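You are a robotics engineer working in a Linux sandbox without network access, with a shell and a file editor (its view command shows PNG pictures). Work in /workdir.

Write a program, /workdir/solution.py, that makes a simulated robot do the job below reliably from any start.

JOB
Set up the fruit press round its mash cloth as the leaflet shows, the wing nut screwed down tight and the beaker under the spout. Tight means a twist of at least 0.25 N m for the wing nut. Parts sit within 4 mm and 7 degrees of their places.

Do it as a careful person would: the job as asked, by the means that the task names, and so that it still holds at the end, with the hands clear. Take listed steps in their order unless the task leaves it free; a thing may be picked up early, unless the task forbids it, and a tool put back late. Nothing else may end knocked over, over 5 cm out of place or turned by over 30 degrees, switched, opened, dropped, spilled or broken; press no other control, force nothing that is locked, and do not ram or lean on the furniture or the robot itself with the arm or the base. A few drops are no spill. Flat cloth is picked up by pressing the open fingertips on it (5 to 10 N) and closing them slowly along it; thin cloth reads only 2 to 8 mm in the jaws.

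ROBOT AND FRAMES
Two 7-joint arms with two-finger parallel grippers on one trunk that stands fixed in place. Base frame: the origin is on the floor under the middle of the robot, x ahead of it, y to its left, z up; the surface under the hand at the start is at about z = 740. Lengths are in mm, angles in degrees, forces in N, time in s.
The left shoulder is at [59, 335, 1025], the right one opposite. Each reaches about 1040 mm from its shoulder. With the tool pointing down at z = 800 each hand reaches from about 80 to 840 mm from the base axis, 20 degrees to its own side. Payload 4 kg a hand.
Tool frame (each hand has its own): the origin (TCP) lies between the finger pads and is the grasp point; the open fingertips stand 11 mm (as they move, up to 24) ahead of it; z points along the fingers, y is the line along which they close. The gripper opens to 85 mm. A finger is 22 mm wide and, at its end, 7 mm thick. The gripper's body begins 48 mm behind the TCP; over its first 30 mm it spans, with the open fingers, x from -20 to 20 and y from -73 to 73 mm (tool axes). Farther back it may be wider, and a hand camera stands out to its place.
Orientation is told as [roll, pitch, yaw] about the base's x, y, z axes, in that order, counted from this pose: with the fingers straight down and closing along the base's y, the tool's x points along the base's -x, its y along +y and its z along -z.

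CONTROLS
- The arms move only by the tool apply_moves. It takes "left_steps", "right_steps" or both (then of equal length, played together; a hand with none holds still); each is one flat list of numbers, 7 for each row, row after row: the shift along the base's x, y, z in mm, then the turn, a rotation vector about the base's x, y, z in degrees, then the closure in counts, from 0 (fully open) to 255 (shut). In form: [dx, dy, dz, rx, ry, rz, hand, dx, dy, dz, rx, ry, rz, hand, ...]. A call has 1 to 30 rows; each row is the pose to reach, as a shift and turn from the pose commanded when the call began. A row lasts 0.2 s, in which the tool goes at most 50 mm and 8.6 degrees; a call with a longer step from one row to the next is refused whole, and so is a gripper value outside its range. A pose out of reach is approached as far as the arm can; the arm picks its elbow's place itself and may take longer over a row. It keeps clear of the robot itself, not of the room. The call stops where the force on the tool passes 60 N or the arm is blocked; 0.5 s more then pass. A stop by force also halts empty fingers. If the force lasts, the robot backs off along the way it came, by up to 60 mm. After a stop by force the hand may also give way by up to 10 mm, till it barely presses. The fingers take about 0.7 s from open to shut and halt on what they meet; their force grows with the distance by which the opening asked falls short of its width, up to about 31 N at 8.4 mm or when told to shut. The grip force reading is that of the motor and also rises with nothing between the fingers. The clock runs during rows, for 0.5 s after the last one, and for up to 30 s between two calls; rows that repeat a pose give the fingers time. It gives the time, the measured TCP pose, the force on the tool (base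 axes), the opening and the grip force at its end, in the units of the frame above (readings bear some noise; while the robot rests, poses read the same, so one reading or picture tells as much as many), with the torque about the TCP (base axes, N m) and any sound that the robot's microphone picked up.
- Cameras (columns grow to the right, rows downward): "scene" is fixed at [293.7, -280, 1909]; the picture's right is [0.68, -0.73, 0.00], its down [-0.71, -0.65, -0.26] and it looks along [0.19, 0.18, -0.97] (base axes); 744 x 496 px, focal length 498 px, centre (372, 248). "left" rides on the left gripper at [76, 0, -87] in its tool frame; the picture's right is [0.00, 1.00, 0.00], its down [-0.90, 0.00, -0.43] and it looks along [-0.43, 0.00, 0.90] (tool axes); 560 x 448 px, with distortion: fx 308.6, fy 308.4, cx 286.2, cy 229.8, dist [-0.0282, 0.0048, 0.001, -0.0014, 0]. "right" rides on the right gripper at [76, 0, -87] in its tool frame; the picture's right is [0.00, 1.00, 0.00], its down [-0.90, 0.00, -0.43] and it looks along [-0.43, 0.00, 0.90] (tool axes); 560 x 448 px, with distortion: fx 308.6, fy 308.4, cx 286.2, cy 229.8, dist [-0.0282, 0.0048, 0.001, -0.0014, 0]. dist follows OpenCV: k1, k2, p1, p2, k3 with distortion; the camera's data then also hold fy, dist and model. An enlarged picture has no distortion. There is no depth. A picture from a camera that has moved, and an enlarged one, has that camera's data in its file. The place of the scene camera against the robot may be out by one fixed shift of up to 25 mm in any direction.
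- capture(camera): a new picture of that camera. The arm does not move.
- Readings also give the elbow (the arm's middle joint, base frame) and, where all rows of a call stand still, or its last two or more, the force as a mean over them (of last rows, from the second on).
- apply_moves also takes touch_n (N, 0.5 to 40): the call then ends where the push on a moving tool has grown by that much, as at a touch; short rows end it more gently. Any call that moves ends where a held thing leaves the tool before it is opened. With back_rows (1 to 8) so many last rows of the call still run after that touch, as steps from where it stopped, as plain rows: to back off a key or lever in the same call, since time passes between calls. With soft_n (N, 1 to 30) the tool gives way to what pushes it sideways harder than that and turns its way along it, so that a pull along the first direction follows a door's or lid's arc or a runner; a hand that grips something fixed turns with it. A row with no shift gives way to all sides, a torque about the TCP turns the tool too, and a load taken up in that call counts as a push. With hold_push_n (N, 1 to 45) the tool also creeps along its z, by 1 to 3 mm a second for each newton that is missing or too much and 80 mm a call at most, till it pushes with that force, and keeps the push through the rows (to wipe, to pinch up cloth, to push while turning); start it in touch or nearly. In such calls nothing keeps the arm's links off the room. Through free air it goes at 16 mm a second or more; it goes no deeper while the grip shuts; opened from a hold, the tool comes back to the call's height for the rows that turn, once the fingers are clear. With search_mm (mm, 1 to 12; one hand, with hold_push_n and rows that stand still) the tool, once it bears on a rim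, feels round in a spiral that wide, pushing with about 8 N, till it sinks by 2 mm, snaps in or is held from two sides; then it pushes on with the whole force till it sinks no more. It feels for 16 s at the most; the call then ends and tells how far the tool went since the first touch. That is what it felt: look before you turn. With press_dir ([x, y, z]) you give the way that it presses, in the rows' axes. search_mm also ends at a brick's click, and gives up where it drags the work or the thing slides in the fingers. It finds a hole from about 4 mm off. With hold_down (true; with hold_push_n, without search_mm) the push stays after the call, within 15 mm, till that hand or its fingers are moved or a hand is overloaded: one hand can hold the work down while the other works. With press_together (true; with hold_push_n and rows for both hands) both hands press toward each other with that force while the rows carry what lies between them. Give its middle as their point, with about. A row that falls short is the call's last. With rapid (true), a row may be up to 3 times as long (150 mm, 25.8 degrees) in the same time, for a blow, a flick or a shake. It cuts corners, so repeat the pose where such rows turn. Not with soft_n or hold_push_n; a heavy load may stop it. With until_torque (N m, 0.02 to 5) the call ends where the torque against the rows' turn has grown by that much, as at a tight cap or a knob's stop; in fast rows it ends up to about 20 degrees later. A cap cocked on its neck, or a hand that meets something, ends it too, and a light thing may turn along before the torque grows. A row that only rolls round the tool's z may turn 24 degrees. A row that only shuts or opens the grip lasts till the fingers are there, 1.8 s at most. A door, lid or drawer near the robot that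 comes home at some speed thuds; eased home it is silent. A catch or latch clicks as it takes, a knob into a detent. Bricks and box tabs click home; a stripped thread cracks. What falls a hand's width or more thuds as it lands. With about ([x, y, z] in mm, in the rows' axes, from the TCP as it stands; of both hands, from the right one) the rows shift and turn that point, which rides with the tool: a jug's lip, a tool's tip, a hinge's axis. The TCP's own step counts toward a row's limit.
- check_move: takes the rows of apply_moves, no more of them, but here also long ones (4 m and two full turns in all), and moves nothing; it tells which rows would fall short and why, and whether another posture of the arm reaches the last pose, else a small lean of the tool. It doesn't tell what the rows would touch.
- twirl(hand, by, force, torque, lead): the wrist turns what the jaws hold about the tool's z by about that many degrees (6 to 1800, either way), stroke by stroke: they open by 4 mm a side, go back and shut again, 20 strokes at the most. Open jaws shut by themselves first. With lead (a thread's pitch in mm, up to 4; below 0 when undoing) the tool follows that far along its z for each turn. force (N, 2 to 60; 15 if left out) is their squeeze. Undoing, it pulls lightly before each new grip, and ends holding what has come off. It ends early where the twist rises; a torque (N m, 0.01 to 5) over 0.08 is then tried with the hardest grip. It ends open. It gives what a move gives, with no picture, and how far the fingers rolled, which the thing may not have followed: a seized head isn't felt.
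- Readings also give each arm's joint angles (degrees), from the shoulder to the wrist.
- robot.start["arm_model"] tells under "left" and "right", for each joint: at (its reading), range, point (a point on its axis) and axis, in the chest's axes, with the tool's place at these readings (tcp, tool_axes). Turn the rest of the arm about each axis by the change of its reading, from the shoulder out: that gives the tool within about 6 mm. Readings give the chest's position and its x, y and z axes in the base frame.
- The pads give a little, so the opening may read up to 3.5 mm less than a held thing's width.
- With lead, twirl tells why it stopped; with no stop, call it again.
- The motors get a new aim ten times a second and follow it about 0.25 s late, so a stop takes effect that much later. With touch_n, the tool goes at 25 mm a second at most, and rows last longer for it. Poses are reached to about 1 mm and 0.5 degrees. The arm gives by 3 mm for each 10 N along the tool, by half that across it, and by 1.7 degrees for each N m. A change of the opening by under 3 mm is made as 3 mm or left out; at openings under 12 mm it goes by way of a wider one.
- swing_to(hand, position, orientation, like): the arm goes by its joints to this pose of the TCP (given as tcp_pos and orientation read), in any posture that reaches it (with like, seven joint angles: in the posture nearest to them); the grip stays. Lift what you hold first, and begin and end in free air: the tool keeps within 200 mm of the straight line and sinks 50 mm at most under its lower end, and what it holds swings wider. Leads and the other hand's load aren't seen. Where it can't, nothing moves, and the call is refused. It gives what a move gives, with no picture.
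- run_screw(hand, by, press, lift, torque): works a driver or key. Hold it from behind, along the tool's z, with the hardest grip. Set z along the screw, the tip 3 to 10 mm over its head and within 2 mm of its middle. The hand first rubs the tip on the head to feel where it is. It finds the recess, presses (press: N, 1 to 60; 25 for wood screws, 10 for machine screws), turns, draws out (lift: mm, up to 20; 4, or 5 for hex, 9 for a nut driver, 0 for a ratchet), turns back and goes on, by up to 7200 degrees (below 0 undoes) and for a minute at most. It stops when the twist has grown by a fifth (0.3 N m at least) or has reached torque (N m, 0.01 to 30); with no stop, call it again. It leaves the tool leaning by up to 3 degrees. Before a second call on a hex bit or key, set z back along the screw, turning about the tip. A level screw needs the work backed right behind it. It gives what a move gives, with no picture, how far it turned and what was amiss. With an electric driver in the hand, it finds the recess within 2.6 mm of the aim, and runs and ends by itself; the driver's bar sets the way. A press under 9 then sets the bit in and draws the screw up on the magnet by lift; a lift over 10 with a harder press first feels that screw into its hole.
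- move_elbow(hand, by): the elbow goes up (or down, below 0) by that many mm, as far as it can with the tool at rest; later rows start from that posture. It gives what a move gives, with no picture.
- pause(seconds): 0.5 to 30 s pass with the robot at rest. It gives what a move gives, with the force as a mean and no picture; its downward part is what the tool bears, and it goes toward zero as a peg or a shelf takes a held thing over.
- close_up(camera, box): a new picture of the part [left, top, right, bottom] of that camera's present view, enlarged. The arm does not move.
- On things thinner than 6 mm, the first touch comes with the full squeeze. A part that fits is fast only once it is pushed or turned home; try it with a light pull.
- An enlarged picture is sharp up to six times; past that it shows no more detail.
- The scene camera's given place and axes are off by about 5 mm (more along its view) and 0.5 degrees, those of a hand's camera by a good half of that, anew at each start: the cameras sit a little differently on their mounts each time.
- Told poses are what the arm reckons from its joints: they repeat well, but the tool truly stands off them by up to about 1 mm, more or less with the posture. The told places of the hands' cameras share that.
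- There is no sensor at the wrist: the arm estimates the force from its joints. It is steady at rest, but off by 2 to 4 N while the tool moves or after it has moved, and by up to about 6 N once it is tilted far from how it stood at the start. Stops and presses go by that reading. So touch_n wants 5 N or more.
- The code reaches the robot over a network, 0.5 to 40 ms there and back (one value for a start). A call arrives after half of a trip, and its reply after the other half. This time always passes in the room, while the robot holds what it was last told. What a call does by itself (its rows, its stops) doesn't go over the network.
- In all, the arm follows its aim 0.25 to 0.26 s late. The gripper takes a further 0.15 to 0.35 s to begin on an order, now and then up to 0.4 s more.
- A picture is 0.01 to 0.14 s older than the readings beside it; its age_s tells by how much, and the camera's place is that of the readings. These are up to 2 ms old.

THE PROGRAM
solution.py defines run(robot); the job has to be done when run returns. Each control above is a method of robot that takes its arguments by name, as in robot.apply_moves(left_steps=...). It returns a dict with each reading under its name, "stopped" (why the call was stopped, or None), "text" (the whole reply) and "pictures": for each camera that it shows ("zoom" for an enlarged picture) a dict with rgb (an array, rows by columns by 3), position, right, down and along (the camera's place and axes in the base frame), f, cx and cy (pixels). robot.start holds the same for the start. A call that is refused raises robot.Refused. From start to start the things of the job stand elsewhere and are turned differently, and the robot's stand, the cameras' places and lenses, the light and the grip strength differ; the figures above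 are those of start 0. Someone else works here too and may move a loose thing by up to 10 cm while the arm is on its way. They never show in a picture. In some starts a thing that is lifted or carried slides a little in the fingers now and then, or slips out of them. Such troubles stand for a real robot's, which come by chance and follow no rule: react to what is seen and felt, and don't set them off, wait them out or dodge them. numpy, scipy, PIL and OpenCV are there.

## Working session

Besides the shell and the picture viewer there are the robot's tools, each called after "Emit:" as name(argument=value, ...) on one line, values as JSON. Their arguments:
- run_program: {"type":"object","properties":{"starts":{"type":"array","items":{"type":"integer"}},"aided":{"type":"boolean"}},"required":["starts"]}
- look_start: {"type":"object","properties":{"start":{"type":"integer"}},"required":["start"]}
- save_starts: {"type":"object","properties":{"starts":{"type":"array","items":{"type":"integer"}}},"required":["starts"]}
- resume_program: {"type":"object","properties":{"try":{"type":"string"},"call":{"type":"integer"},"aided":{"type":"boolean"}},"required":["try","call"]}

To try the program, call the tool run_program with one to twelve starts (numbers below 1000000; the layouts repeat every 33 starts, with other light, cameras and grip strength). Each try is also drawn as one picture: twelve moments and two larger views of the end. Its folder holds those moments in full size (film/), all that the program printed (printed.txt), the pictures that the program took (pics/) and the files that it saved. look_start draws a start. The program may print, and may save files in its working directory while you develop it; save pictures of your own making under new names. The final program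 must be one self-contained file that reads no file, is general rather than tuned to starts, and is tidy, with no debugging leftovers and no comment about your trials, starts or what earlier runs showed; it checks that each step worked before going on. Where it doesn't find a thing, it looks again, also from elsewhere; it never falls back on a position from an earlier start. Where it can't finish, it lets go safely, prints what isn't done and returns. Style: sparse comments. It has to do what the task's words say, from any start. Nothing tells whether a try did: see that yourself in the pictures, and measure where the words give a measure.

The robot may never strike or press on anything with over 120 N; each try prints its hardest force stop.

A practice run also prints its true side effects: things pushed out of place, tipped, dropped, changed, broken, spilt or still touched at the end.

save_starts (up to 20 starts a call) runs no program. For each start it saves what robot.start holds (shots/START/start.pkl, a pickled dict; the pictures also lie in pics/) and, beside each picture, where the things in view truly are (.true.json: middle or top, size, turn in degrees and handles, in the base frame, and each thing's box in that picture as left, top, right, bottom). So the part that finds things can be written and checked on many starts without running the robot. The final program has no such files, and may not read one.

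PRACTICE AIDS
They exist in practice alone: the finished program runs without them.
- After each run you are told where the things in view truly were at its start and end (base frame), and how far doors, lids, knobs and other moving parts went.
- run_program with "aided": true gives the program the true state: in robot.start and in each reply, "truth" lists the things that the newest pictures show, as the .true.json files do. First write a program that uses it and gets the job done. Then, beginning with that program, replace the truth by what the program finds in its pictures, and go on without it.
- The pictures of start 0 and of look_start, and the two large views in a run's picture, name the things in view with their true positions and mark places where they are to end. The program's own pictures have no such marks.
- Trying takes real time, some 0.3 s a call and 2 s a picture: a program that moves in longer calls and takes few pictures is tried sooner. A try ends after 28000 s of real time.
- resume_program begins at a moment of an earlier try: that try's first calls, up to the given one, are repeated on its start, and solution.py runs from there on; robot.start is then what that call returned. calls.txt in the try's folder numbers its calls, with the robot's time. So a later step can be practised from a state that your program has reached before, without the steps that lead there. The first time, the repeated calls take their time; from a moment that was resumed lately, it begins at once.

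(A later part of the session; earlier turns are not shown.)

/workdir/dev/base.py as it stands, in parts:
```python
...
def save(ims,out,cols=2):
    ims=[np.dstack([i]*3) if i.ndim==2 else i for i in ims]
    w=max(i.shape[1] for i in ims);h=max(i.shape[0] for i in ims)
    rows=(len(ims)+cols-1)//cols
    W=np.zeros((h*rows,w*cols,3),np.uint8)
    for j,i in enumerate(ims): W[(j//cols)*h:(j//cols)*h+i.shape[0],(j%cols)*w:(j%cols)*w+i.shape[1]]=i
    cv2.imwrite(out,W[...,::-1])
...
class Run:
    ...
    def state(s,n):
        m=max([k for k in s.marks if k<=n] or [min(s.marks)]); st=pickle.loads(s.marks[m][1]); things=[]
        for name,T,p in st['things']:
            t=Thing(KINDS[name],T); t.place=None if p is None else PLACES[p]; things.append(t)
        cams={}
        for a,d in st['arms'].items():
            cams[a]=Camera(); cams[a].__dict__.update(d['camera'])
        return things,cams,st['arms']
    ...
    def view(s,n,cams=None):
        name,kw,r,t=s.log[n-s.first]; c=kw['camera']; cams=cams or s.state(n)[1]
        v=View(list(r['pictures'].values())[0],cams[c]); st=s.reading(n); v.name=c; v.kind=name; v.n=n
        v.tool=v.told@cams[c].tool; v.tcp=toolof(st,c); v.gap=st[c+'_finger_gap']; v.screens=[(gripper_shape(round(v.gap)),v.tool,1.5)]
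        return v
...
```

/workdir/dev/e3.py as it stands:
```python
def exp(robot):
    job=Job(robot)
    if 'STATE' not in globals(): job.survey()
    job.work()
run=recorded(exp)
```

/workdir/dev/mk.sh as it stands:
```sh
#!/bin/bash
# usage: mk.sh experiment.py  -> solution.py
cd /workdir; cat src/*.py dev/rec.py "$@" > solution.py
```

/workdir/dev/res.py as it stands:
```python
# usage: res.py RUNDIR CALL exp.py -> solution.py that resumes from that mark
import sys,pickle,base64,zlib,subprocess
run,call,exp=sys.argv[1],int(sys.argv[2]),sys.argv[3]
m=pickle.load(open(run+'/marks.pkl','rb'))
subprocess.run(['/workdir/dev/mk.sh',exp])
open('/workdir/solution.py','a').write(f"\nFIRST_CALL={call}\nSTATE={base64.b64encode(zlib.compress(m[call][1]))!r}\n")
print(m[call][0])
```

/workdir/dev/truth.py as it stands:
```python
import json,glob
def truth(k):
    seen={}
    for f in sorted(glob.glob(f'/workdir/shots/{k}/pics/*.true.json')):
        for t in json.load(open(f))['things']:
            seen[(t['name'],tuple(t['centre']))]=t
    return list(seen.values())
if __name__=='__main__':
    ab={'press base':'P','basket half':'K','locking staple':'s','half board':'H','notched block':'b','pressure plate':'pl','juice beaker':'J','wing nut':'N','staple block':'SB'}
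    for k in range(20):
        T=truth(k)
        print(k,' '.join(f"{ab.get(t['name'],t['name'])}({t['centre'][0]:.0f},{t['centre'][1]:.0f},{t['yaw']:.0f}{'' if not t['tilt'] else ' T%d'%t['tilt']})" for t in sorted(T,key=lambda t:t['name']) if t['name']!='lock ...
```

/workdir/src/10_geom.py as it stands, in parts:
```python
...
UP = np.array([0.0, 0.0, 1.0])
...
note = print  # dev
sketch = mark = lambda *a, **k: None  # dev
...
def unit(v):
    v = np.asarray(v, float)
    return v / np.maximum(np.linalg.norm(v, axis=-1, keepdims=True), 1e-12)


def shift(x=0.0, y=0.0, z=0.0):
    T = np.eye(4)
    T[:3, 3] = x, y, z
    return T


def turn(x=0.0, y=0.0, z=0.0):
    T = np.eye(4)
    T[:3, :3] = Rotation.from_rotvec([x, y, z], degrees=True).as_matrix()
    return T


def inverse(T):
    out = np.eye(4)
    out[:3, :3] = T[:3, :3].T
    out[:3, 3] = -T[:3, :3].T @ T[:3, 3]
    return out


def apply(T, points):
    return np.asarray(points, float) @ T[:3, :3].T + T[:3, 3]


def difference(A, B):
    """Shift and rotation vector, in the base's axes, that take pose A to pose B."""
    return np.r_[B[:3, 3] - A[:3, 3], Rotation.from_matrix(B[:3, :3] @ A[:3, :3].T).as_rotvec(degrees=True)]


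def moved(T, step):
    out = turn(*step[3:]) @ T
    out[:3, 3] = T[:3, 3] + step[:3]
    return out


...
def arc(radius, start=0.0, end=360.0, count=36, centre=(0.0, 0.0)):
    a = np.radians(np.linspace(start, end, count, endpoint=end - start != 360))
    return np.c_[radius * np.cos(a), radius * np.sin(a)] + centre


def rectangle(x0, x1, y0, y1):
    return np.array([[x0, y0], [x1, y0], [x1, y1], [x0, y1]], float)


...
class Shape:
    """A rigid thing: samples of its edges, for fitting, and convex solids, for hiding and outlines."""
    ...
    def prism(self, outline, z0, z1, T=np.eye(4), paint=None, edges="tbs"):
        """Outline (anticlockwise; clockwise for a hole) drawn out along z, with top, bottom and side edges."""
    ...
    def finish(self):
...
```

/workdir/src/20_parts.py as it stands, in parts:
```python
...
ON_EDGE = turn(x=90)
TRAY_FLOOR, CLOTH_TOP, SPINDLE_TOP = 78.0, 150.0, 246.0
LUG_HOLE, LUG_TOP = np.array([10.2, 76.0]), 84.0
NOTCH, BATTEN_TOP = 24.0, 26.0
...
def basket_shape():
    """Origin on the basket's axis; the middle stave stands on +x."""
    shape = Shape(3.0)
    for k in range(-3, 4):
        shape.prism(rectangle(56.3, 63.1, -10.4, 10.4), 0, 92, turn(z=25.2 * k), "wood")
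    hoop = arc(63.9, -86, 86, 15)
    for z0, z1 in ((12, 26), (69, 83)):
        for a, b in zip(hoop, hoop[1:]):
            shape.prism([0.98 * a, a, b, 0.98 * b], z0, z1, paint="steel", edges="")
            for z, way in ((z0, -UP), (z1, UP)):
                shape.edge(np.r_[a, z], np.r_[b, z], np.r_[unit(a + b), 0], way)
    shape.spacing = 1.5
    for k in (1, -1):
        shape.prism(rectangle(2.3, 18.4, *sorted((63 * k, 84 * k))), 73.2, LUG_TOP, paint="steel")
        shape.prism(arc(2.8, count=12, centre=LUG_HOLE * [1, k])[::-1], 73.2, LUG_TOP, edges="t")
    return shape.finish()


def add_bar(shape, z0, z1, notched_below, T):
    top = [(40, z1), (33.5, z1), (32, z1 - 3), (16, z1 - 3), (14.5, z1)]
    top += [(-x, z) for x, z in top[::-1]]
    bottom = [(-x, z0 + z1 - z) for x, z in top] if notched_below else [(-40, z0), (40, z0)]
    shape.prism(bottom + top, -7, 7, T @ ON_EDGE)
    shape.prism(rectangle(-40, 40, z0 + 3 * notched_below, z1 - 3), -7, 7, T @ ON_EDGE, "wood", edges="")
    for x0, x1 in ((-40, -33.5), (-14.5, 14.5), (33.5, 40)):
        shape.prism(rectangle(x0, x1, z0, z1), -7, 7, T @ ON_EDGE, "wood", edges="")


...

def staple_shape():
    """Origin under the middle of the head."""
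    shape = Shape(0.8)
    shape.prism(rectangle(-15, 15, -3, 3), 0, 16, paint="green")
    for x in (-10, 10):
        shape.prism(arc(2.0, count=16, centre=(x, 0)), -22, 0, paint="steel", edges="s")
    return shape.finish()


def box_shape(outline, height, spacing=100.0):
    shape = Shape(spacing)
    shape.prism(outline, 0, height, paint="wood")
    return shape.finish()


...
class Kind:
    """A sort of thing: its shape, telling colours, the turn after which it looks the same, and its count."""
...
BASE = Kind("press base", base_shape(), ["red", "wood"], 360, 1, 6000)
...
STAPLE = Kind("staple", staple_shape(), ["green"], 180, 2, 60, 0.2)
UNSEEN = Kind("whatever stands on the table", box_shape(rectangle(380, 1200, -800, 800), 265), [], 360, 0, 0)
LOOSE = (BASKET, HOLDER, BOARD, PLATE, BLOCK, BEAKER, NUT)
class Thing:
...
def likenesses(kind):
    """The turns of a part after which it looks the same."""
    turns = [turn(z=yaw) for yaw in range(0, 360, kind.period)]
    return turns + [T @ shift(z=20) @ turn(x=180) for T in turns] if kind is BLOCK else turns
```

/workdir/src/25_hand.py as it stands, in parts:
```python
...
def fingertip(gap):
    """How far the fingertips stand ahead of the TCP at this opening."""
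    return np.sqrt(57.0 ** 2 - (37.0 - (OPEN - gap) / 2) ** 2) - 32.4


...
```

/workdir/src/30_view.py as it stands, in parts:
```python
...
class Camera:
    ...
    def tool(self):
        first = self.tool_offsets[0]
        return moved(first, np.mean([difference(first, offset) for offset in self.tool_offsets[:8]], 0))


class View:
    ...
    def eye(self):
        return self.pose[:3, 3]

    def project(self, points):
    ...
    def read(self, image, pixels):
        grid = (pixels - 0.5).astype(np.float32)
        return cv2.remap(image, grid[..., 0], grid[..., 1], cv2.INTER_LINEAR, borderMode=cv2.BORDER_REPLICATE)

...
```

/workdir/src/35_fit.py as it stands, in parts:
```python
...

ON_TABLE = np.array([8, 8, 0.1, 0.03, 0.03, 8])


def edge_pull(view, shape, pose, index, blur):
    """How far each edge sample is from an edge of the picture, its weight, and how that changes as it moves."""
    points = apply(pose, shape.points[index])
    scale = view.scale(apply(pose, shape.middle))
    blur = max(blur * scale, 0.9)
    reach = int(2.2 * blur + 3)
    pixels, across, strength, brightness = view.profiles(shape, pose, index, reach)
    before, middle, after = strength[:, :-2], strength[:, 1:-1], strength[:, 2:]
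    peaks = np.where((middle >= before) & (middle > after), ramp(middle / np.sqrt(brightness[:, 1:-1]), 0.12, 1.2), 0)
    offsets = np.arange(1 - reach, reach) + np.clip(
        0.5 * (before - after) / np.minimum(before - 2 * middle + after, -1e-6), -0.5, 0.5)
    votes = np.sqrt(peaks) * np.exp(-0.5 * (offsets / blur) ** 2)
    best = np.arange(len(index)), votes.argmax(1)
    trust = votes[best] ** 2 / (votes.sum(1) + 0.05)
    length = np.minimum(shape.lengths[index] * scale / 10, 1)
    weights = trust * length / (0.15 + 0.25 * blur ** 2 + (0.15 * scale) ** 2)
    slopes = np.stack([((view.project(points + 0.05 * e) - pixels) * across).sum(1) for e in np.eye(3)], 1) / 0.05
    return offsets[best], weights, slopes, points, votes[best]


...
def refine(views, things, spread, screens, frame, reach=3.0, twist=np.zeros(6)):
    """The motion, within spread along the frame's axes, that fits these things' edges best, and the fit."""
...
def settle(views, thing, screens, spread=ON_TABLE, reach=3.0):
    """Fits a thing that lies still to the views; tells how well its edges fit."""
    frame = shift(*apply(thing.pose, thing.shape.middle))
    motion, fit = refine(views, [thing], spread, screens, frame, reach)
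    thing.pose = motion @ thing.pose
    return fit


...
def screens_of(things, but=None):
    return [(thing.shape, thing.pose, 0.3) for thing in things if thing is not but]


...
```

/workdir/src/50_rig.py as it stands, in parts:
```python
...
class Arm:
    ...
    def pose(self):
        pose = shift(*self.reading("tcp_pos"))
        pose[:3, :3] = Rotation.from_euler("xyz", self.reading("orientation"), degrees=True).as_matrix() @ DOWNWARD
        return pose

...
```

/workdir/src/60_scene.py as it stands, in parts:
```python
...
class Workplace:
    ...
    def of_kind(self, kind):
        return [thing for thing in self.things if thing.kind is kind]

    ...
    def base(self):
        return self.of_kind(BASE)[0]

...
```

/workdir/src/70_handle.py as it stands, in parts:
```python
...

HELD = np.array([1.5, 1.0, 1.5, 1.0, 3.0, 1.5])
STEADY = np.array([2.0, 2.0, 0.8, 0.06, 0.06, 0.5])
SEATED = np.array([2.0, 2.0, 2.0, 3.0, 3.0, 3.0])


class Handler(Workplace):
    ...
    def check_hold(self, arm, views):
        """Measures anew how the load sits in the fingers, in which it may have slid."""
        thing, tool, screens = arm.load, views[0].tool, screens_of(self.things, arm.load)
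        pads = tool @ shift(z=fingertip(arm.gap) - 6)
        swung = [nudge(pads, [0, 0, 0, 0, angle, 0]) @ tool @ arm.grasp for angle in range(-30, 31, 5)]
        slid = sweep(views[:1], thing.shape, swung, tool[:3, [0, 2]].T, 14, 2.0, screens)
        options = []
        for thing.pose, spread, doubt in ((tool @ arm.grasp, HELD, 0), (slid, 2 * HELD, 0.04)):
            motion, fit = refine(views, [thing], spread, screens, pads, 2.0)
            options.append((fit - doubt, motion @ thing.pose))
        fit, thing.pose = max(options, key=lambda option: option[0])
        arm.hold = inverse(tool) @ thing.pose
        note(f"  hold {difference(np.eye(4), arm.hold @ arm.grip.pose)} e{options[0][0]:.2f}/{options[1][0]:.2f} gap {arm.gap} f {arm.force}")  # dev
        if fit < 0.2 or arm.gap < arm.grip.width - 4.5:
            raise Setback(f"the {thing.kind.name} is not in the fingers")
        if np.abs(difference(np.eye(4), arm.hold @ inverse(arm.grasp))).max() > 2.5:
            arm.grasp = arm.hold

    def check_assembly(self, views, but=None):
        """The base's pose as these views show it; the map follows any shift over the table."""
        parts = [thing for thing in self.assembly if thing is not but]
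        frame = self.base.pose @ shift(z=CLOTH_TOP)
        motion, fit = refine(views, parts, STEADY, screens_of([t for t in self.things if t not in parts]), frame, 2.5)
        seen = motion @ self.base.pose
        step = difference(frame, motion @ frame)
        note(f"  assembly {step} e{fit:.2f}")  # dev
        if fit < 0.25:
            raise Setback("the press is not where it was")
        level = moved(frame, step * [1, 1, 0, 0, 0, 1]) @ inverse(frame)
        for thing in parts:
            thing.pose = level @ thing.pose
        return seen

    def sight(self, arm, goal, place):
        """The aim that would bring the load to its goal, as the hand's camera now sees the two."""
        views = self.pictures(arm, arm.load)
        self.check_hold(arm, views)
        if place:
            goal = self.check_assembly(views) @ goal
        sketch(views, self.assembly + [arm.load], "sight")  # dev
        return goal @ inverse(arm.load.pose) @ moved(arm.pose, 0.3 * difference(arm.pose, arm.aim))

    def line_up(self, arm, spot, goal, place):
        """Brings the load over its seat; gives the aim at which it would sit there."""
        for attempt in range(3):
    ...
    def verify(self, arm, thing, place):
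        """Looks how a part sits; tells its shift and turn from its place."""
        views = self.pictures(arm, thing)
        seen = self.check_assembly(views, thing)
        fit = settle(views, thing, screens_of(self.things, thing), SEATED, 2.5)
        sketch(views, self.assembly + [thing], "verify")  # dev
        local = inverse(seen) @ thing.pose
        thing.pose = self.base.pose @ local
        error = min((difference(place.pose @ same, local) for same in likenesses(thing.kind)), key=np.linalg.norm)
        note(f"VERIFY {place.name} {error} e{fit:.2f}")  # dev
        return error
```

View /tmp/a.png

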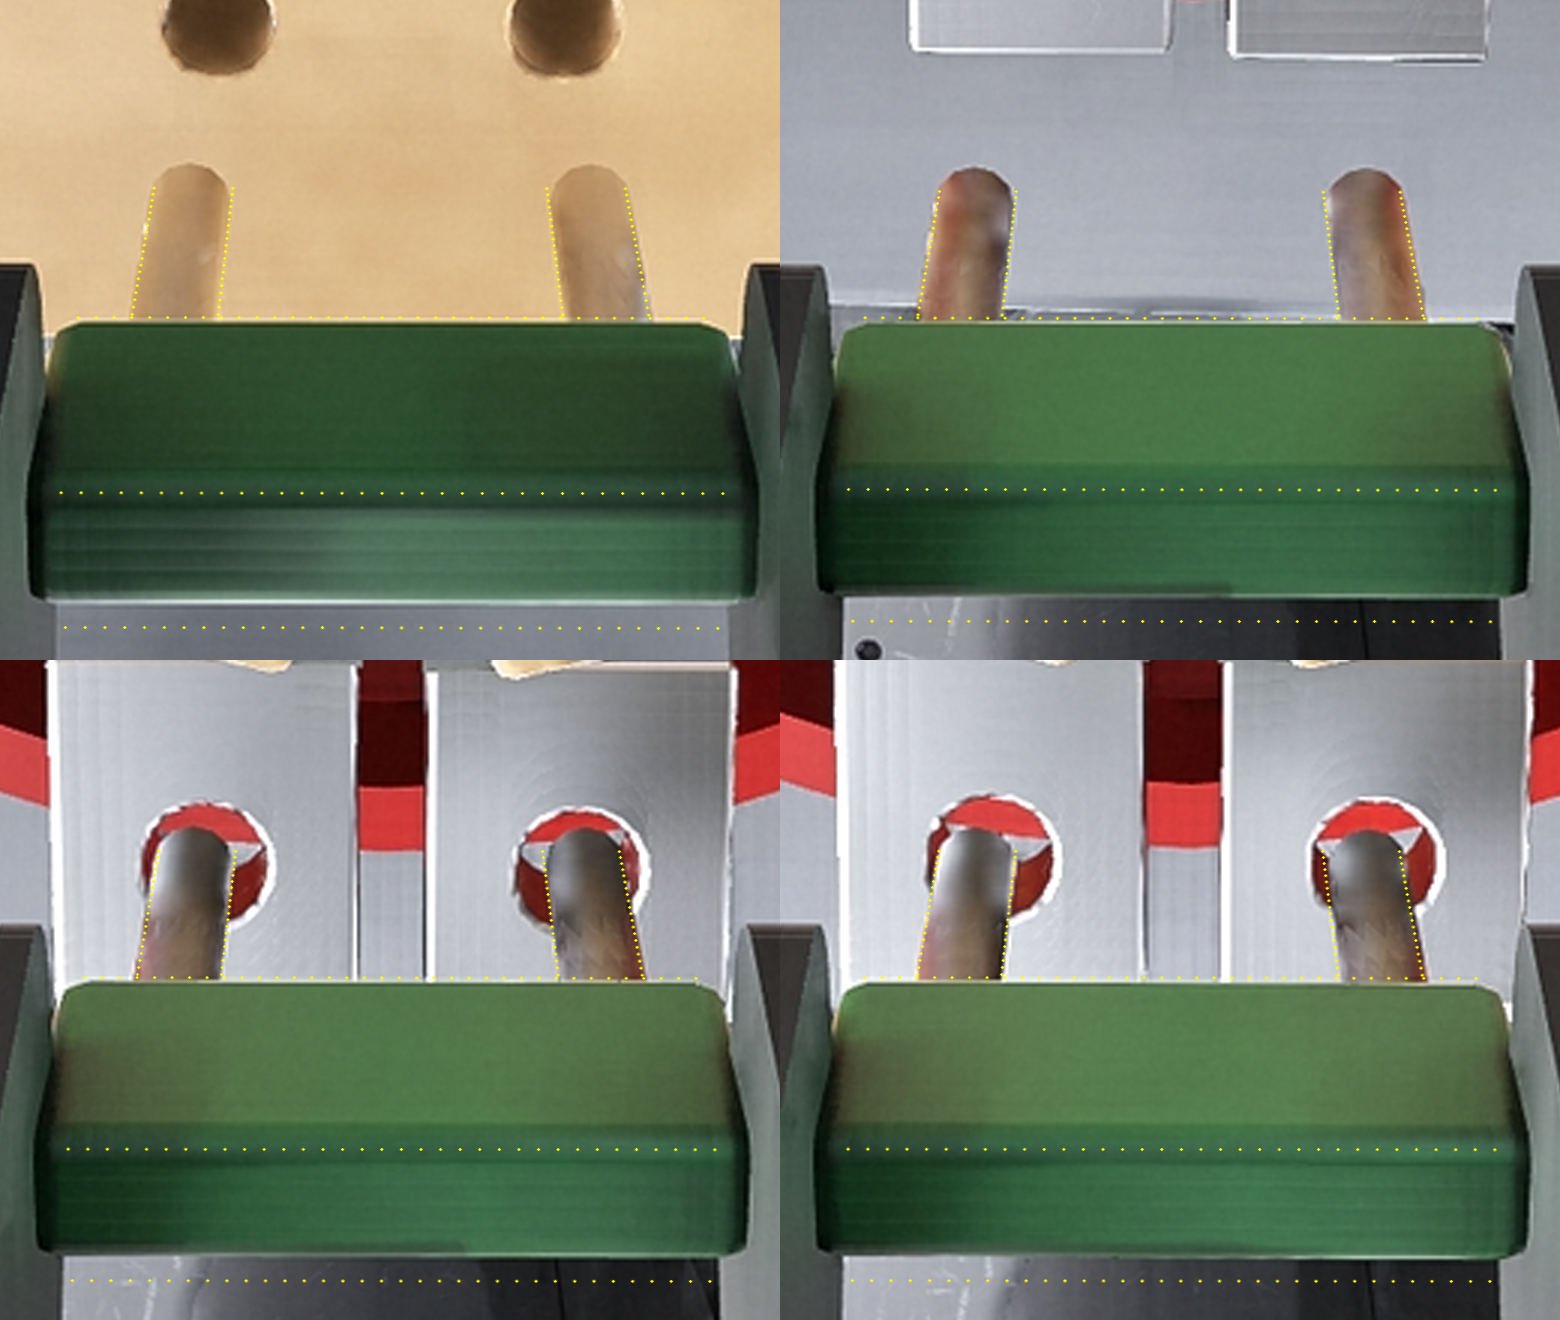

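```bash
cd /workdir; cat > /tmp/t.py <<'E'
exec(open('/workdir/dev/base.py').read())
R=Run('013')
things,cams,arms=R.state(89)
a=arms['right']; g=a['grip'][0]
def staple(c,top=16,hw=3,tip=True):
    shape = Shape(0.8)
    prof=[(hw-c,0),(hw,c),(hw,top-c),(hw-c,top)]
    prof+=[(-y,z) for y,z in prof[::-1]]
    shape.prism(prof,-14.5,14.5,turn(z=90)@ON_EDGE,'green',edges='s')
    for x in (-10, 10):
        shape.prism(arc(2.0, count=16, centre=(x, 0)), -22, 0, paint="steel", edges="sb" if tip else "s")
    return shape.finish()
for c in (0.8,1.0,1.2,1.5,1.8):
  for tip in (True,):
    sh=staple(c,tip=tip); print('c',c,tip)
    for n in (83,86,89,93,105):
        V=[R.view(n-1),R.view(n)]
        t=Thing(STAPLE,V[0].tool@inverse(g)); t.shape=sh
        pads=V[0].tool@shift(z=fingertip(30)-6)
        m,fit=refine(V,[t],HELD,[],pads,1.0)
        print(n,difference(np.eye(4),inverse(t.pose)@m@t.pose),round(fit,2))
E
python /tmp/t.py
```

```text
c 0.8 True
83 [ 0.04  0.83  1.59 -2.48  0.08  0.07] 0.65
86 [-0.02  0.84  1.68 -2.44 -0.19  0.06] 0.78
89 [ 0.05  0.9   1.82 -2.38  0.1  -0.13] 0.77
93 [ 0.08  0.82  1.68 -2.39 -0.18 -0.15] 0.77
105 [ 0.01  0.52  1.29 -2.48 -0.98  0.09] 0.77
c 1.0 True
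83 [ 0.04  0.82  1.54 -1.82  0.11 -0.04] 0.64
86 [-0.02  0.97  1.94 -2.27 -0.15  0.01] 0.76
89 [ 0.09  0.76  1.1  -0.82  0.33 -0.42] 0.75
93 [ 0.11  0.92  1.78 -1.95 -0.07 -0.15] 0.75
105 [ 0.09  0.56  1.05 -1.5  -0.62 -0.02] 0.74
c 1.2 True
83 [ 0.03  1.06  1.98 -1.49  0.12 -0.13] 0.65
86 [-0.03  1.05  2.08 -1.87 -0.21  0.02] 0.73
89 [ 0.1   0.94  1.4  -0.46  0.43 -0.41] 0.76
93 [ 0.17  0.62  0.49  0.2   0.29 -0.48] 0.73
105 [ 0.06  0.49  0.66 -0.39 -0.9  -0.04] 0.73
c 1.5 True
83 [ 0.01  1.34  2.34 -1.12  0.13  0.02] 0.58
86 [-0.03  1.05  1.96 -1.34 -0.22  0.12] 0.66
89 [ 0.07  1.03  1.46  0.18  0.35 -0.44] 0.71
93 [ 0.15  0.7   0.54  0.92  0.23 -0.55] 0.7
105 [ 0.07  0.66  0.85  0.12 -0.8  -0.16] 0.69
c 1.8 True
83 [ 0.    0.44 -0.85  4.54  0.18 -0.12] 0.57
86 [-0.01  0.6   0.12  1.9  -0.22 -0.15] 0.61
89 [ 0.09  1.11  1.4   1.14  0.54 -0.54] 0.66
93 [ 0.14  0.85  0.78  1.46  0.22 -0.54] 0.66
105 [ 0.1   0.68  0.62  1.41 -0.75 -0.25] 0.64
```

```bash
cd /workdir; cat dev/t_find.py; cat dev/calls.py; cat dev/truth.py; python - <<'E'
import re
p='/workdir/src/20_parts.py'; s=open(p).read()
old=s[s.index('def staple_shape'):s.index('def box_shape')]
new='''def staple_shape():
    """Origin under the middle of the head."""
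    shape = Shape(0.8)
    side = [(1.8, 0), (3, 1.2), (3, 14.8), (1.8, 16)]
    shape.prism(side + [(-y, z) for y, z in side[::-1]], -14.8, 14.8, turn(z=90) @ ON_EDGE, "green")
    for x in (-10, 10):
        shape.prism(arc(2.0, count=16, centre=(x, 0)), -22, 0, paint="steel", edges="sb")
    return shape.finish()


'''
s=s.replace(old,new); open(p,'w').write(s)
p='/workdir/src/35_fit.py'; s=open(p).read()
s=s.replace('''    weights = trust * length / (0.15 + 0.25 * blur ** 2 + (0.15 * scale) ** 2)
''','''    weights = trust * length / (0.15 + 0.25 * blur ** 2 + (0.15 * scale) ** 2)
    weights /= 1 + weights.sum() * (SURENESS * scale) ** 2
''').replace('''ON_TABLE = np.array([8, 8, 0.1, 0.03, 0.03, 8])
''','''ON_TABLE = np.array([8, 8, 0.1, 0.03, 0.03, 8])
SURENESS = 0.1  # mm: one picture never places a thing better than this, however many edges it shows
''')
open(p,'w').write(s)
E
time python dev/t_find.py 2>&1 | tail -70
```

```text
exec(open('/workdir/dev/base.py').read())
for k in map(int,sys.argv[1:]):
    views=load_views(f'runs/009_start{k}'); t0=time.time()
    for v in views: v.learn_cast()
    quiet=lambda *a:None
    note=quiet
    things=find(views[:8],BASE,1,[]); calibrate(views,things)
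    note=print
    things+=find_leaflet(views,things)
    for kind in (BASKET, HOLDER, BOARD, PLATE, BLOCK, BEAKER, NUT):
        note=print if kind is NUT else quiet
        things += find(views, kind, kind.count, things)
    calibrate(views,[t for t in things if t.kind is not LEAFLET])
    print(k,len(things),time.time()-t0,[difference(np.eye(4),c.mount) for c in dict.fromkeys(v.camera for v in views)])
    for n,T in tposes(k):
        c=[min((difference(T@s,t.pose) for s in likenesses(t.kind)),key=lambda d:np.abs(d).sum()) for t in things if t.kind is KK[n]]
        if n!='staple': print('   ',n,min(c,key=lambda d:np.abs(d).sum())[[0,1,5]].round(1) if c else None,end='')
    print()
exec(open('/workdir/dev/base.py').read())
R=Run(sys.argv[1]); a,b=int(sys.argv[2]),int(sys.argv[3]); full=len(sys.argv)>4
for n in range(a,b+1):
    if n-R.first>=len(R.log): break
    name,kw,r,t=R.log[n-R.first]
    if isinstance(r,tuple): print(n,name,r); continue
    if 'left_tcp_pos' not in r: print(n,name); continue
    s='left' if 'left_steps' in kw or kw.get('hand')=='left' else 'right'
    st=np.array(kw.get(s+'_steps',[0]*7)).reshape(-1,7)
    print(n,name,s[0],len(st),st[-1].round(1),{k:v for k,v in kw.items() if 'steps' not in k},'->',r[s+'_tcp_pos'],r[s+'_orientation'],'F',r[s+'_force'],'T',r[s+'_wrist_torque'],'g',r[s+'_finger_gap'],r['clock'],(r['stopped'] or '')[:30])
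    if full: print(st[:,:3].round(1).tolist()); print('   ',r['text'][:900])
import json,glob
def truth(k):
    seen={}
    for f in sorted(glob.glob(f'/workdir/shots/{k}/pics/*.true.json')):
        for t in json.load(open(f))['things']:
            seen[(t['name'],tuple(t['centre']))]=t
    return list(seen.values())
if __name__=='__main__':
    ab={'press base':'P','basket half':'K','locking staple':'s','half board':'H','notched block':'b','pressure plate':'pl','juice beaker':'J','wing nut':'N','staple block':'SB'}
    for k in range(20):
        T=truth(k)
        print(k,' '.join(f"{ab.get(t['name'],t['name'])}({t['centre'][0]:.0f},{t['centre'][1]:.0f},{t['yaw']:.0f}{'' if not t['tilt'] else ' T%d'%t['tilt']})" for t in sorted(T,key=lambda t:t['name']) if t['name']!='locking staple'))
real	0m0.551s
user	0m0.696s
sys	0m0.054s
```

```bash
cd /workdir; (python dev/t_find.py 1 2 | grep -v "^  wing" ) & (sleep 1; python dev/t_find.py 10 11 | grep -v "^  wing" > /tmp/o2); wait; cat /tmp/o2
```

```text
  leaflet [ 920. -309.] -0 1250 e0.83
1 14 33.22570204734802 [array([-0.74, -2.05, -5.79,  0.09, -0.18,  0.04]), array([-1.01,  0.24,  4.59, -0.03,  0.27,  0.24])]
    base [-0.1 -0.6  0.3]    basket [ 0.4 -0.8 -0.4]    basket [ 1.  -0.6  0.1]    board [ 1.2 -0.3 -0.5]    board [1.2 0.5 0.1]    block [ 1.  -0.4 -0. ]    block [ 0.5 -1.   0.2]    block [ 0.5 -0.3 -0.3]    block [-0.5 -0.8 -0.7]    plate [-0.1 -0.9 -3.9]    beaker [-0.3 -1.1  0.6]    nut [-0.3 -1.   0.1]    holder [ 0.2 -1.4 -0.5]
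  leaflet [ 808. -245.] -3 1029 e0.58
2 14 30.827390909194946 [array([-1.41,  0.05,  1.79,  0.09, -0.18,  0.18]), array([-0.78, -2.43, -0.79,  0.1 ,  0.16, -0.19])]
    base [0.2 0.1 0.5]    basket [-0.8 -0.2  0.1]    basket [-1.   1.  -0.7]    board [-0.5 -0.  -0.1]    board [-0.7  0.1 -0.2]    block [0.3 0.4 0.6]    block [ 0.7  1.  -0.1]    block [0.7 0.  0.1]    block [0.4 0.3 0.5]    plate [ 0.3  0.2 -0.7]    beaker [ 1.6  0.8 -4.7]    nut [1.1 0.6 0.3]    holder [ 0.9  0.8 -0. ]
  leaflet [ 806. -233.] -4 1192 e0.66
10 14 31.49621272087097 [array([ 0.25, -0.74, -4.17,  0.07, -0.15, -0.04]), array([ 0.36,  2.34,  0.31, -0.14, -0.18, -0.04])]
    base [-0.4  0.2 -0.2]    basket [-0.6 -0.4  0.1]    basket [ 0.7  0.3 -0.3]    board [-0.3 -0.2  0.8]    board [-0.1  0.   0.7]    block [-0.4  0.6  0.7]    block [0.  0.1 0. ]    block [-0.2  0.7 -0.3]    block [-0.   0.4  0.7]    plate [-0.4  0.2  0.9]    beaker [-0.1 -0.2  0.9]    nut [-0.4  0.4 -0.4]    holder [ 0.2 -0.1 -0.4]
  leaflet [ 906. -332.] 0 1096 e0.54
11 13 33.34099769592285 [array([-2.35, -1.28,  1.07,  0.13,  0.06, -0.19]), array([-1.34, -1.69, -2.51,  0.06, -0.16, -0.05])]
    base [-0.5 -0.6 -0.3]    basket [-0.5  0.1 -0.4]    basket [-0.1 -0.8  0.1]    board [ 0.1 -1.2 -0.2]    board [-0.5 -1.   0.1]    block [-0.1 -1.2 -0.1]    block [-0.4 -0.9  0.2]    block [-0.2 -1.  -0.5]    block [-0.3 -0.2 -0.1]    plate [-0.6 -0.6 -7.5]    beaker None    nut [ 0.  -0.9 -0.5]    holder [-0.2 -1.4 -0.1]
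```

```bash
cd /workdir; cat > /tmp/t.py <<'E'
exec(open('/workdir/dev/base.py').read())
R=Run('013')
things,cams,arms=R.state(89)
base=[t for t in things if t.kind is BASE][0]
# rectified top views at lug height
ims=[]
for n in (85,86,88,89,93,105):
    v=R.view(n)
    s=16
    xs=np.arange(-24,24,1/s); ys=np.arange(-58,-92,-1/s)
    g=np.stack(np.meshgrid(xs,ys),-1); 
    for sign in (1,-1):
        P=apply(base.pose,np.dstack([g*sign,np.full(g.shape[:2],162.)]).reshape(-1,3)).reshape(*g.shape[:2],3)
        px=v.project(P)
        if np.linalg.norm(P[0,0,:2]-v.tool[:2,3])<60: break
    im=v.read(v.rgb,px).copy()
    for x in range(-20,21,10): im[:,int((x+24)*s)]=(0,255,255)
    for y in (-60,-70,-76,-80,-90): im[int((-58-y)*s)]=(0,255,255)
    ims.append(im); print(sign)
save(ims,'/tmp/a.png')
E
python /tmp/t.py
```

```text
-1
-1
-1
-1
-1
-1
```

View /tmp/a.png

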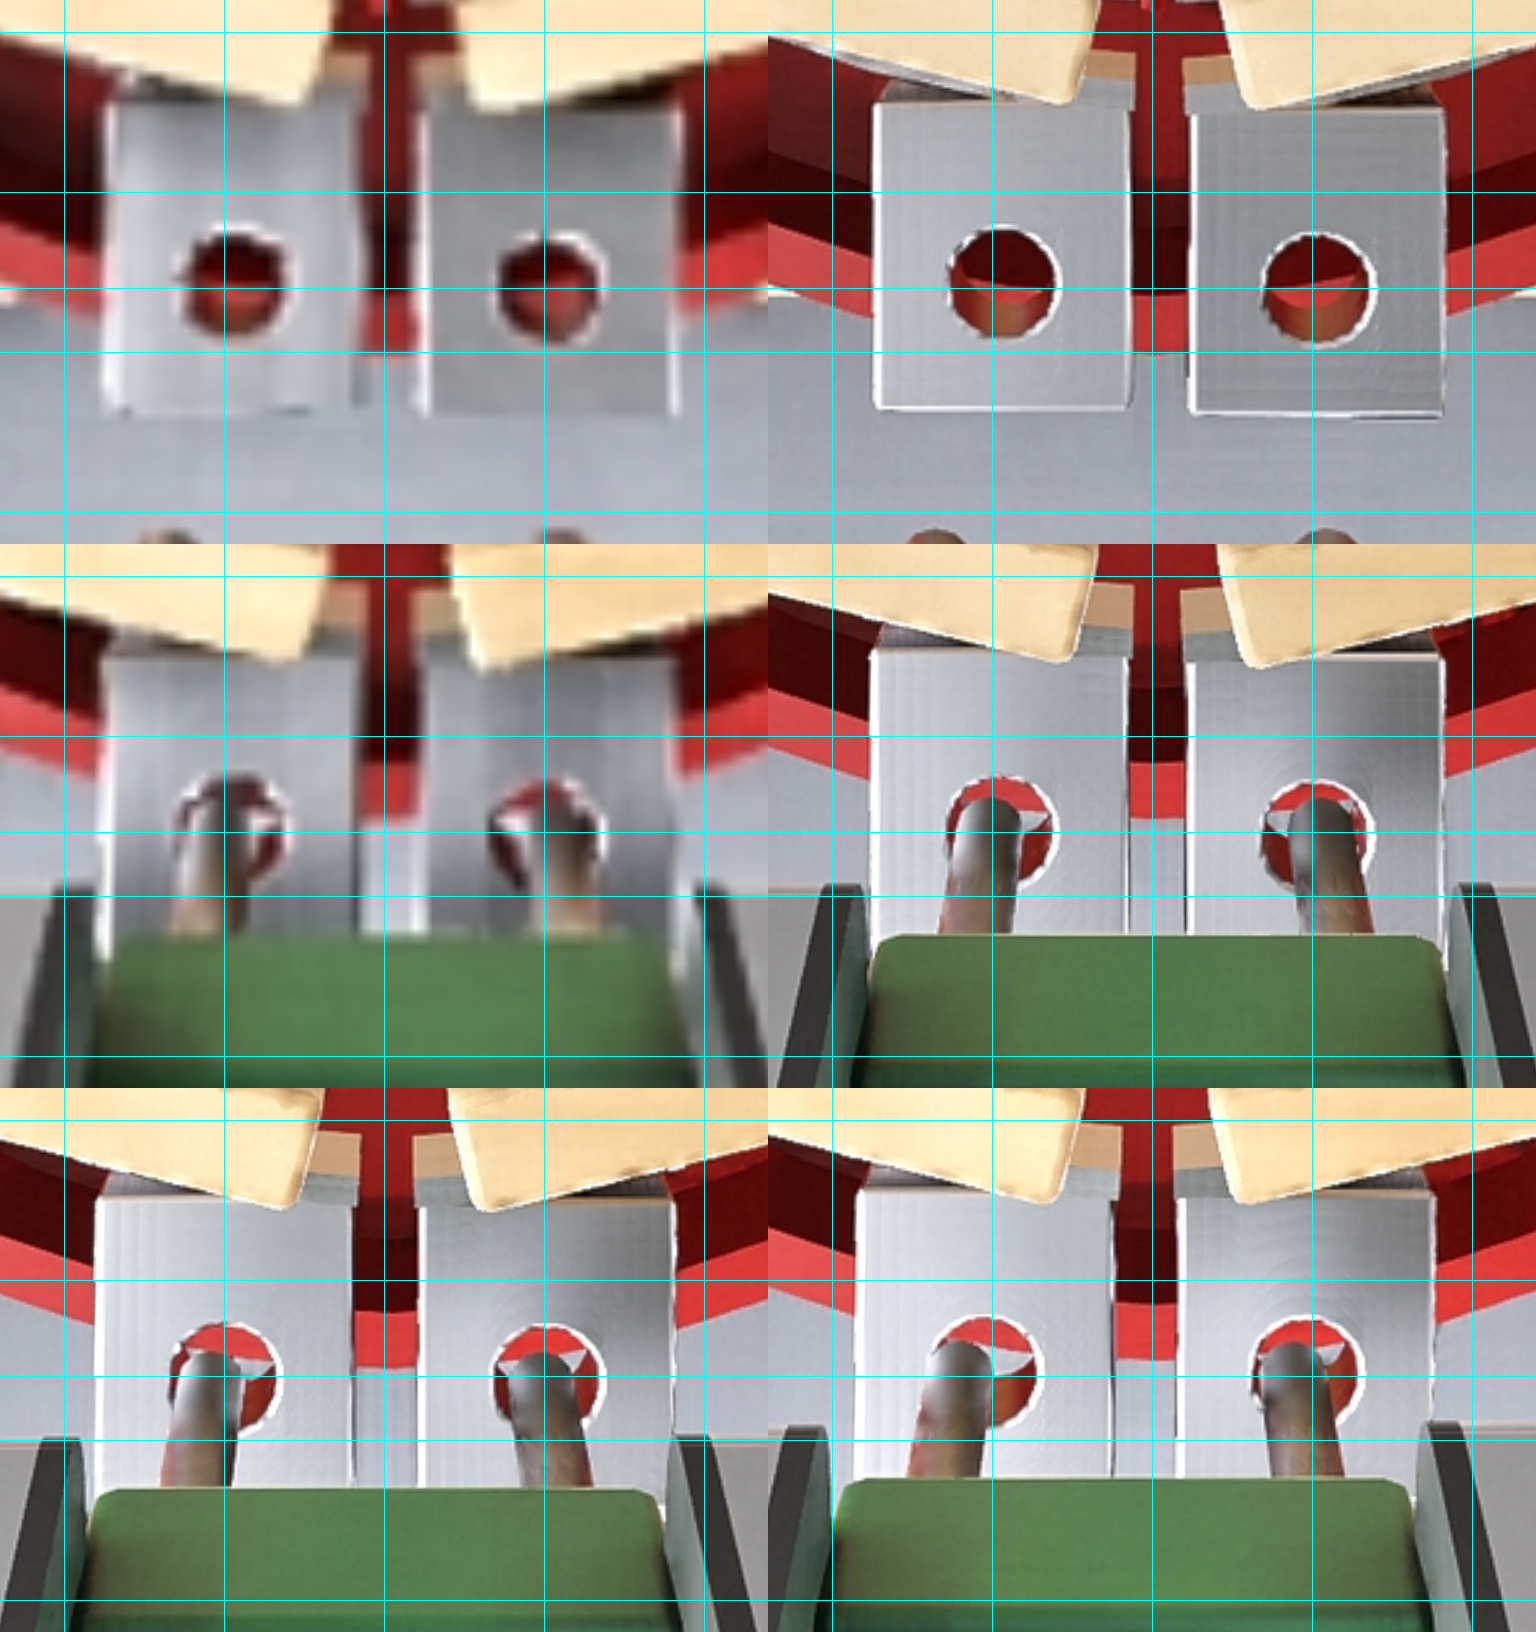

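```bash
cd /workdir; python - <<'E'
p='/workdir/src/20_parts.py'; s=open(p).read()
s=s.replace("LUG_HOLE, LUG_TOP = np.array([10.2, 76.0]), 84.0","LUG_HOLE, LUG_TOP = np.array([10.0, 76.0]), 84.0")
old=s[s.index("    for k in (1, -1):\n        shape.prism(rectangle(2.3"):s.index("def add_bar")]
new='''    for k in (1, -1):
        add_lug(shape, shift(*LUG_HOLE * [1, k], LUG_TOP) @ turn(z=90 - 90 * k))
    return shape.finish()


def add_lug(shape, T=np.eye(4)):
    """Origin at the mouth of the hole; the lug points along +y."""
    shape.prism(rectangle(-8, 8, -11.5, 7.9), -10.8, 0, T, "steel")
    shape.prism(arc(3.35, count=16)[::-1], -10.8, 0, T, edges="t")
    return shape


'''
s=s.replace(old,new)
s=s.replace('''UNSEEN = Kind(''','''LUG = Kind("lug", add_lug(Shape(0.8)).finish(), [], 360, 0, 0)
UNSEEN = Kind(''')
open(p,'w').write(s)

p='/workdir/src/70_handle.py'; s=open(p).read()
s=s.replace('''HELD = np.array([1.5, 1.0, 1.5, 1.0, 3.0, 1.5])
STEADY = np.array([2.0, 2.0, 0.8, 0.06, 0.06, 0.5])
SEATED = np.array([2.0, 2.0, 2.0, 3.0, 3.0, 3.0])
''','''HELD = np.array([0.6, 0.5, 0.6, 0.8, 1.2, 0.8])
SLID = np.array([3.0, 1.0, 3.0, 1.5, 6.0, 2.0])
STEADY = np.array([2.0, 2.0, 0.3, 0.06, 0.06, 0.5])
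SEATED = np.array([2.0, 2.0, 2.0, 3.0, 3.0, 3.0])
LEVEL = np.array([2.0, 2.0, 0.2, 0.2, 0.2, 3.0])
''')
s=s.replace("(slid, 2 * HELD, 0.04)","(slid, SLID, 0.06)")
s=s.replace('''        seen = motion @ self.base.pose
        step = difference(frame, motion @ frame)
''','''        step = difference(frame, motion @ frame)
''')
s=s.replace('''            thing.pose = level @ thing.pose
        return seen
''','''            thing.pose = level @ thing.pose

    def between_lugs(self, views, goal):
        """A staple's goal, moved to the middle between the two holes as these views show them."""
        lugs = [Thing(LUG, self.base.pose @ turn(z=90 - 90 * np.sign((inverse(self.base.pose) @ goal)[1, 3]))
                      @ shift(*LUG_HOLE * [k, 1], TRAY_FLOOR + LUG_TOP)) for k in (1, -1)]
        before = np.array([lug.pose[:3, 3] for lug in lugs])
        for lug in lugs:
            settle(views, lug, screens_of(self.of_kind(STAPLE)), ON_TABLE * [0.2, 0.2, 1, 1, 1, 0.1], 1.5)
        after = np.array([lug.pose[:3, 3] for lug in lugs])
        note("  lugs", apply(inverse(self.base.pose), after).ravel())  # dev
        a, b = before[1] - before[0], after[1] - after[0]
        return moved(goal, np.r_[(after - before).mean(0), np.degrees(np.cross(unit(a), unit(b))) * 0.5 * UP])
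''')
s=s.replace('''            goal = self.check_assembly(views) @ goal
''','''            self.check_assembly(views)
            goal = self.base.pose @ goal
            if place.kind is STAPLE:
                goal = self.between_lugs(views, goal)
''')
old=s[s.index("        seen = self.check_assembly(views, thing)"):]
new='''        self.check_assembly(views, thing)
        screens, meant = screens_of(self.things, thing), thing.pose
        fit = settle(views, thing, screens, SEATED, 2.5)
        sketch(views, self.assembly + [thing], "verify")  # dev
        local = inverse(self.base.pose) @ thing.pose
        error = min((difference(place.pose @ same, local) for same in likenesses(thing.kind)), key=np.linalg.norm)
        thing.pose = meant
        level = settle(views, thing, screens, LEVEL, 2.5)
        note(f"VERIFY {place.name} {error} e{fit:.2f} level {difference(inverse(self.base.pose) @ meant, inverse(self.base.pose) @ thing.pose)} e{level:.2f}")  # dev
        return error


'''
s=s.replace(old,new)
s=s.replace('''"""The base's pose as these views show it; the map follows any shift over the table."""''','''"""Lets the map follow any shift of the press over the table that these views show."""''')
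open(p,'w').write(s)
E
grep -n "seen" src/70_handle.py; python dev/res.py runs/013_start2 72 dev/e3.py
```

```text
step
```

Emit:
resume_program(try="013_start2", call=72)

```text
start 2: the program ran to its end; ended at 305 s after 113 calls; force stops 0; side effects: press block3 is still touched; picture: runs/014_start2/film.png
truly, at the start (base frame, mm): press base middle [516.0, 35.0, 863.0], turned 91.0 degrees; basket half middle [599.0, 227.0, 786.0], turned 94.0 degrees; locking staple middle [603.0, -146.0, 767.0], turned -117.0 degrees; basket half middle [442.0, 443.0, 786.0], turned -15.0 degrees; locking staple middle [574.0, -203.0, 767.0], turned -117.0 degrees; half board middle [408.0, 237.0, 753.0], turned -5.0 degrees; half board middle [607.0, 417.0, 753.0], turned -121.0 degrees; notched block middle [399.0, -132.0, 750.0], turned -153.0 degrees; notched block middle [730.0, -102.0, 750.0], turned -68.0 degrees; notched block middle [535.0, -416.0, 750.0], turned -131.0 degrees; notched block middle [453.0, -191.0, 750.0], turned 11.0 degrees; pressure plate middle [454.0, -289.0, 750.0], turned 59.0 degrees; juice beaker middle [735.0, -333.0, 766.0], turned 54.0 degrees; wing nut middle [611.0, -306.0, 755.0], turned -90.0 degrees; staple block middle [588.0, -175.0, 755.0], turned -117.0 degrees
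truly, at the end (base frame, mm): press base middle [516.0, 35.0, 863.0], turned 91.0 degrees; basket half middle [488.0, 67.0, 864.0], turned 92.0 degrees; locking staple middle [565.0, 36.0, 899.0], turned -89.0 degrees; basket half middle [490.0, 1.0, 864.0], turned -89.0 degrees; locking staple middle [413.0, 33.0, 899.0], turned -89.0 degrees; half board middle [490.0, 7.0, 901.0], turned -89.0 degrees; half board middle [489.0, 62.0, 901.0], turned 91.0 degrees; notched block middle [465.0, 33.0, 918.0], turned -88.0 degrees; notched block middle [730.0, -102.0, 750.0], turned -68.0 degrees; notched block middle [535.0, -416.0, 750.0], turned -131.0 degrees; notched block middle [517.0, 33.0, 924.0], turned 91.0 degrees; pressure plate middle [454.0, -289.0, 750.0], turned 59.0 degrees; juice beaker middle [735.0, -333.0, 766.0], turned 54.0 degrees; wing nut middle [611.0, -306.0, 755.0], turned -90.0 degrees; staple block middle [588.0, -175.0, 755.0], turned -117.0 degrees
Traceback (most recent call last):
  File "solution.py", line 1727, in run
    try: fn(r)
         ~~^^^
  File "solution.py", line 1735, in exp
    job.work()
    ~~~~~~~~^^
  File "solution.py", line 1674, in work
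    self.serve(self.open_places(step))
    ~~~~~~~~~~^^^^^^^^^^^^^^^^^^^^^^^^
  File "solution.py", line 1663, in serve
    self.put(arm, spot_of(place, self.base.pose), move.target, place)
    ~~~~~~~~^^^^^^^^^^^^^^^^^^^^^^^^^^^^^^^^^^^^^^^^^^^^^^^^^^^^^^^^^
  File "solution.py", line 1594, in put
    seat = self.line_up(arm, spot, goal, place)
  File "solution.py", line 1569, in line_up
    seat = self.sight(arm, goal, place)
  File "solution.py", line 1559, in sight
    self.check_assembly(views)
    ~~~~~~~~~~~~~~~~~~~^^^^^^^
  File "solution.py", line 1537, in check_assembly
    raise Setback("the press is not where it was")
<run_path>.Setback: the press is not where it was
calls 185 real time 184 cpu 19
```

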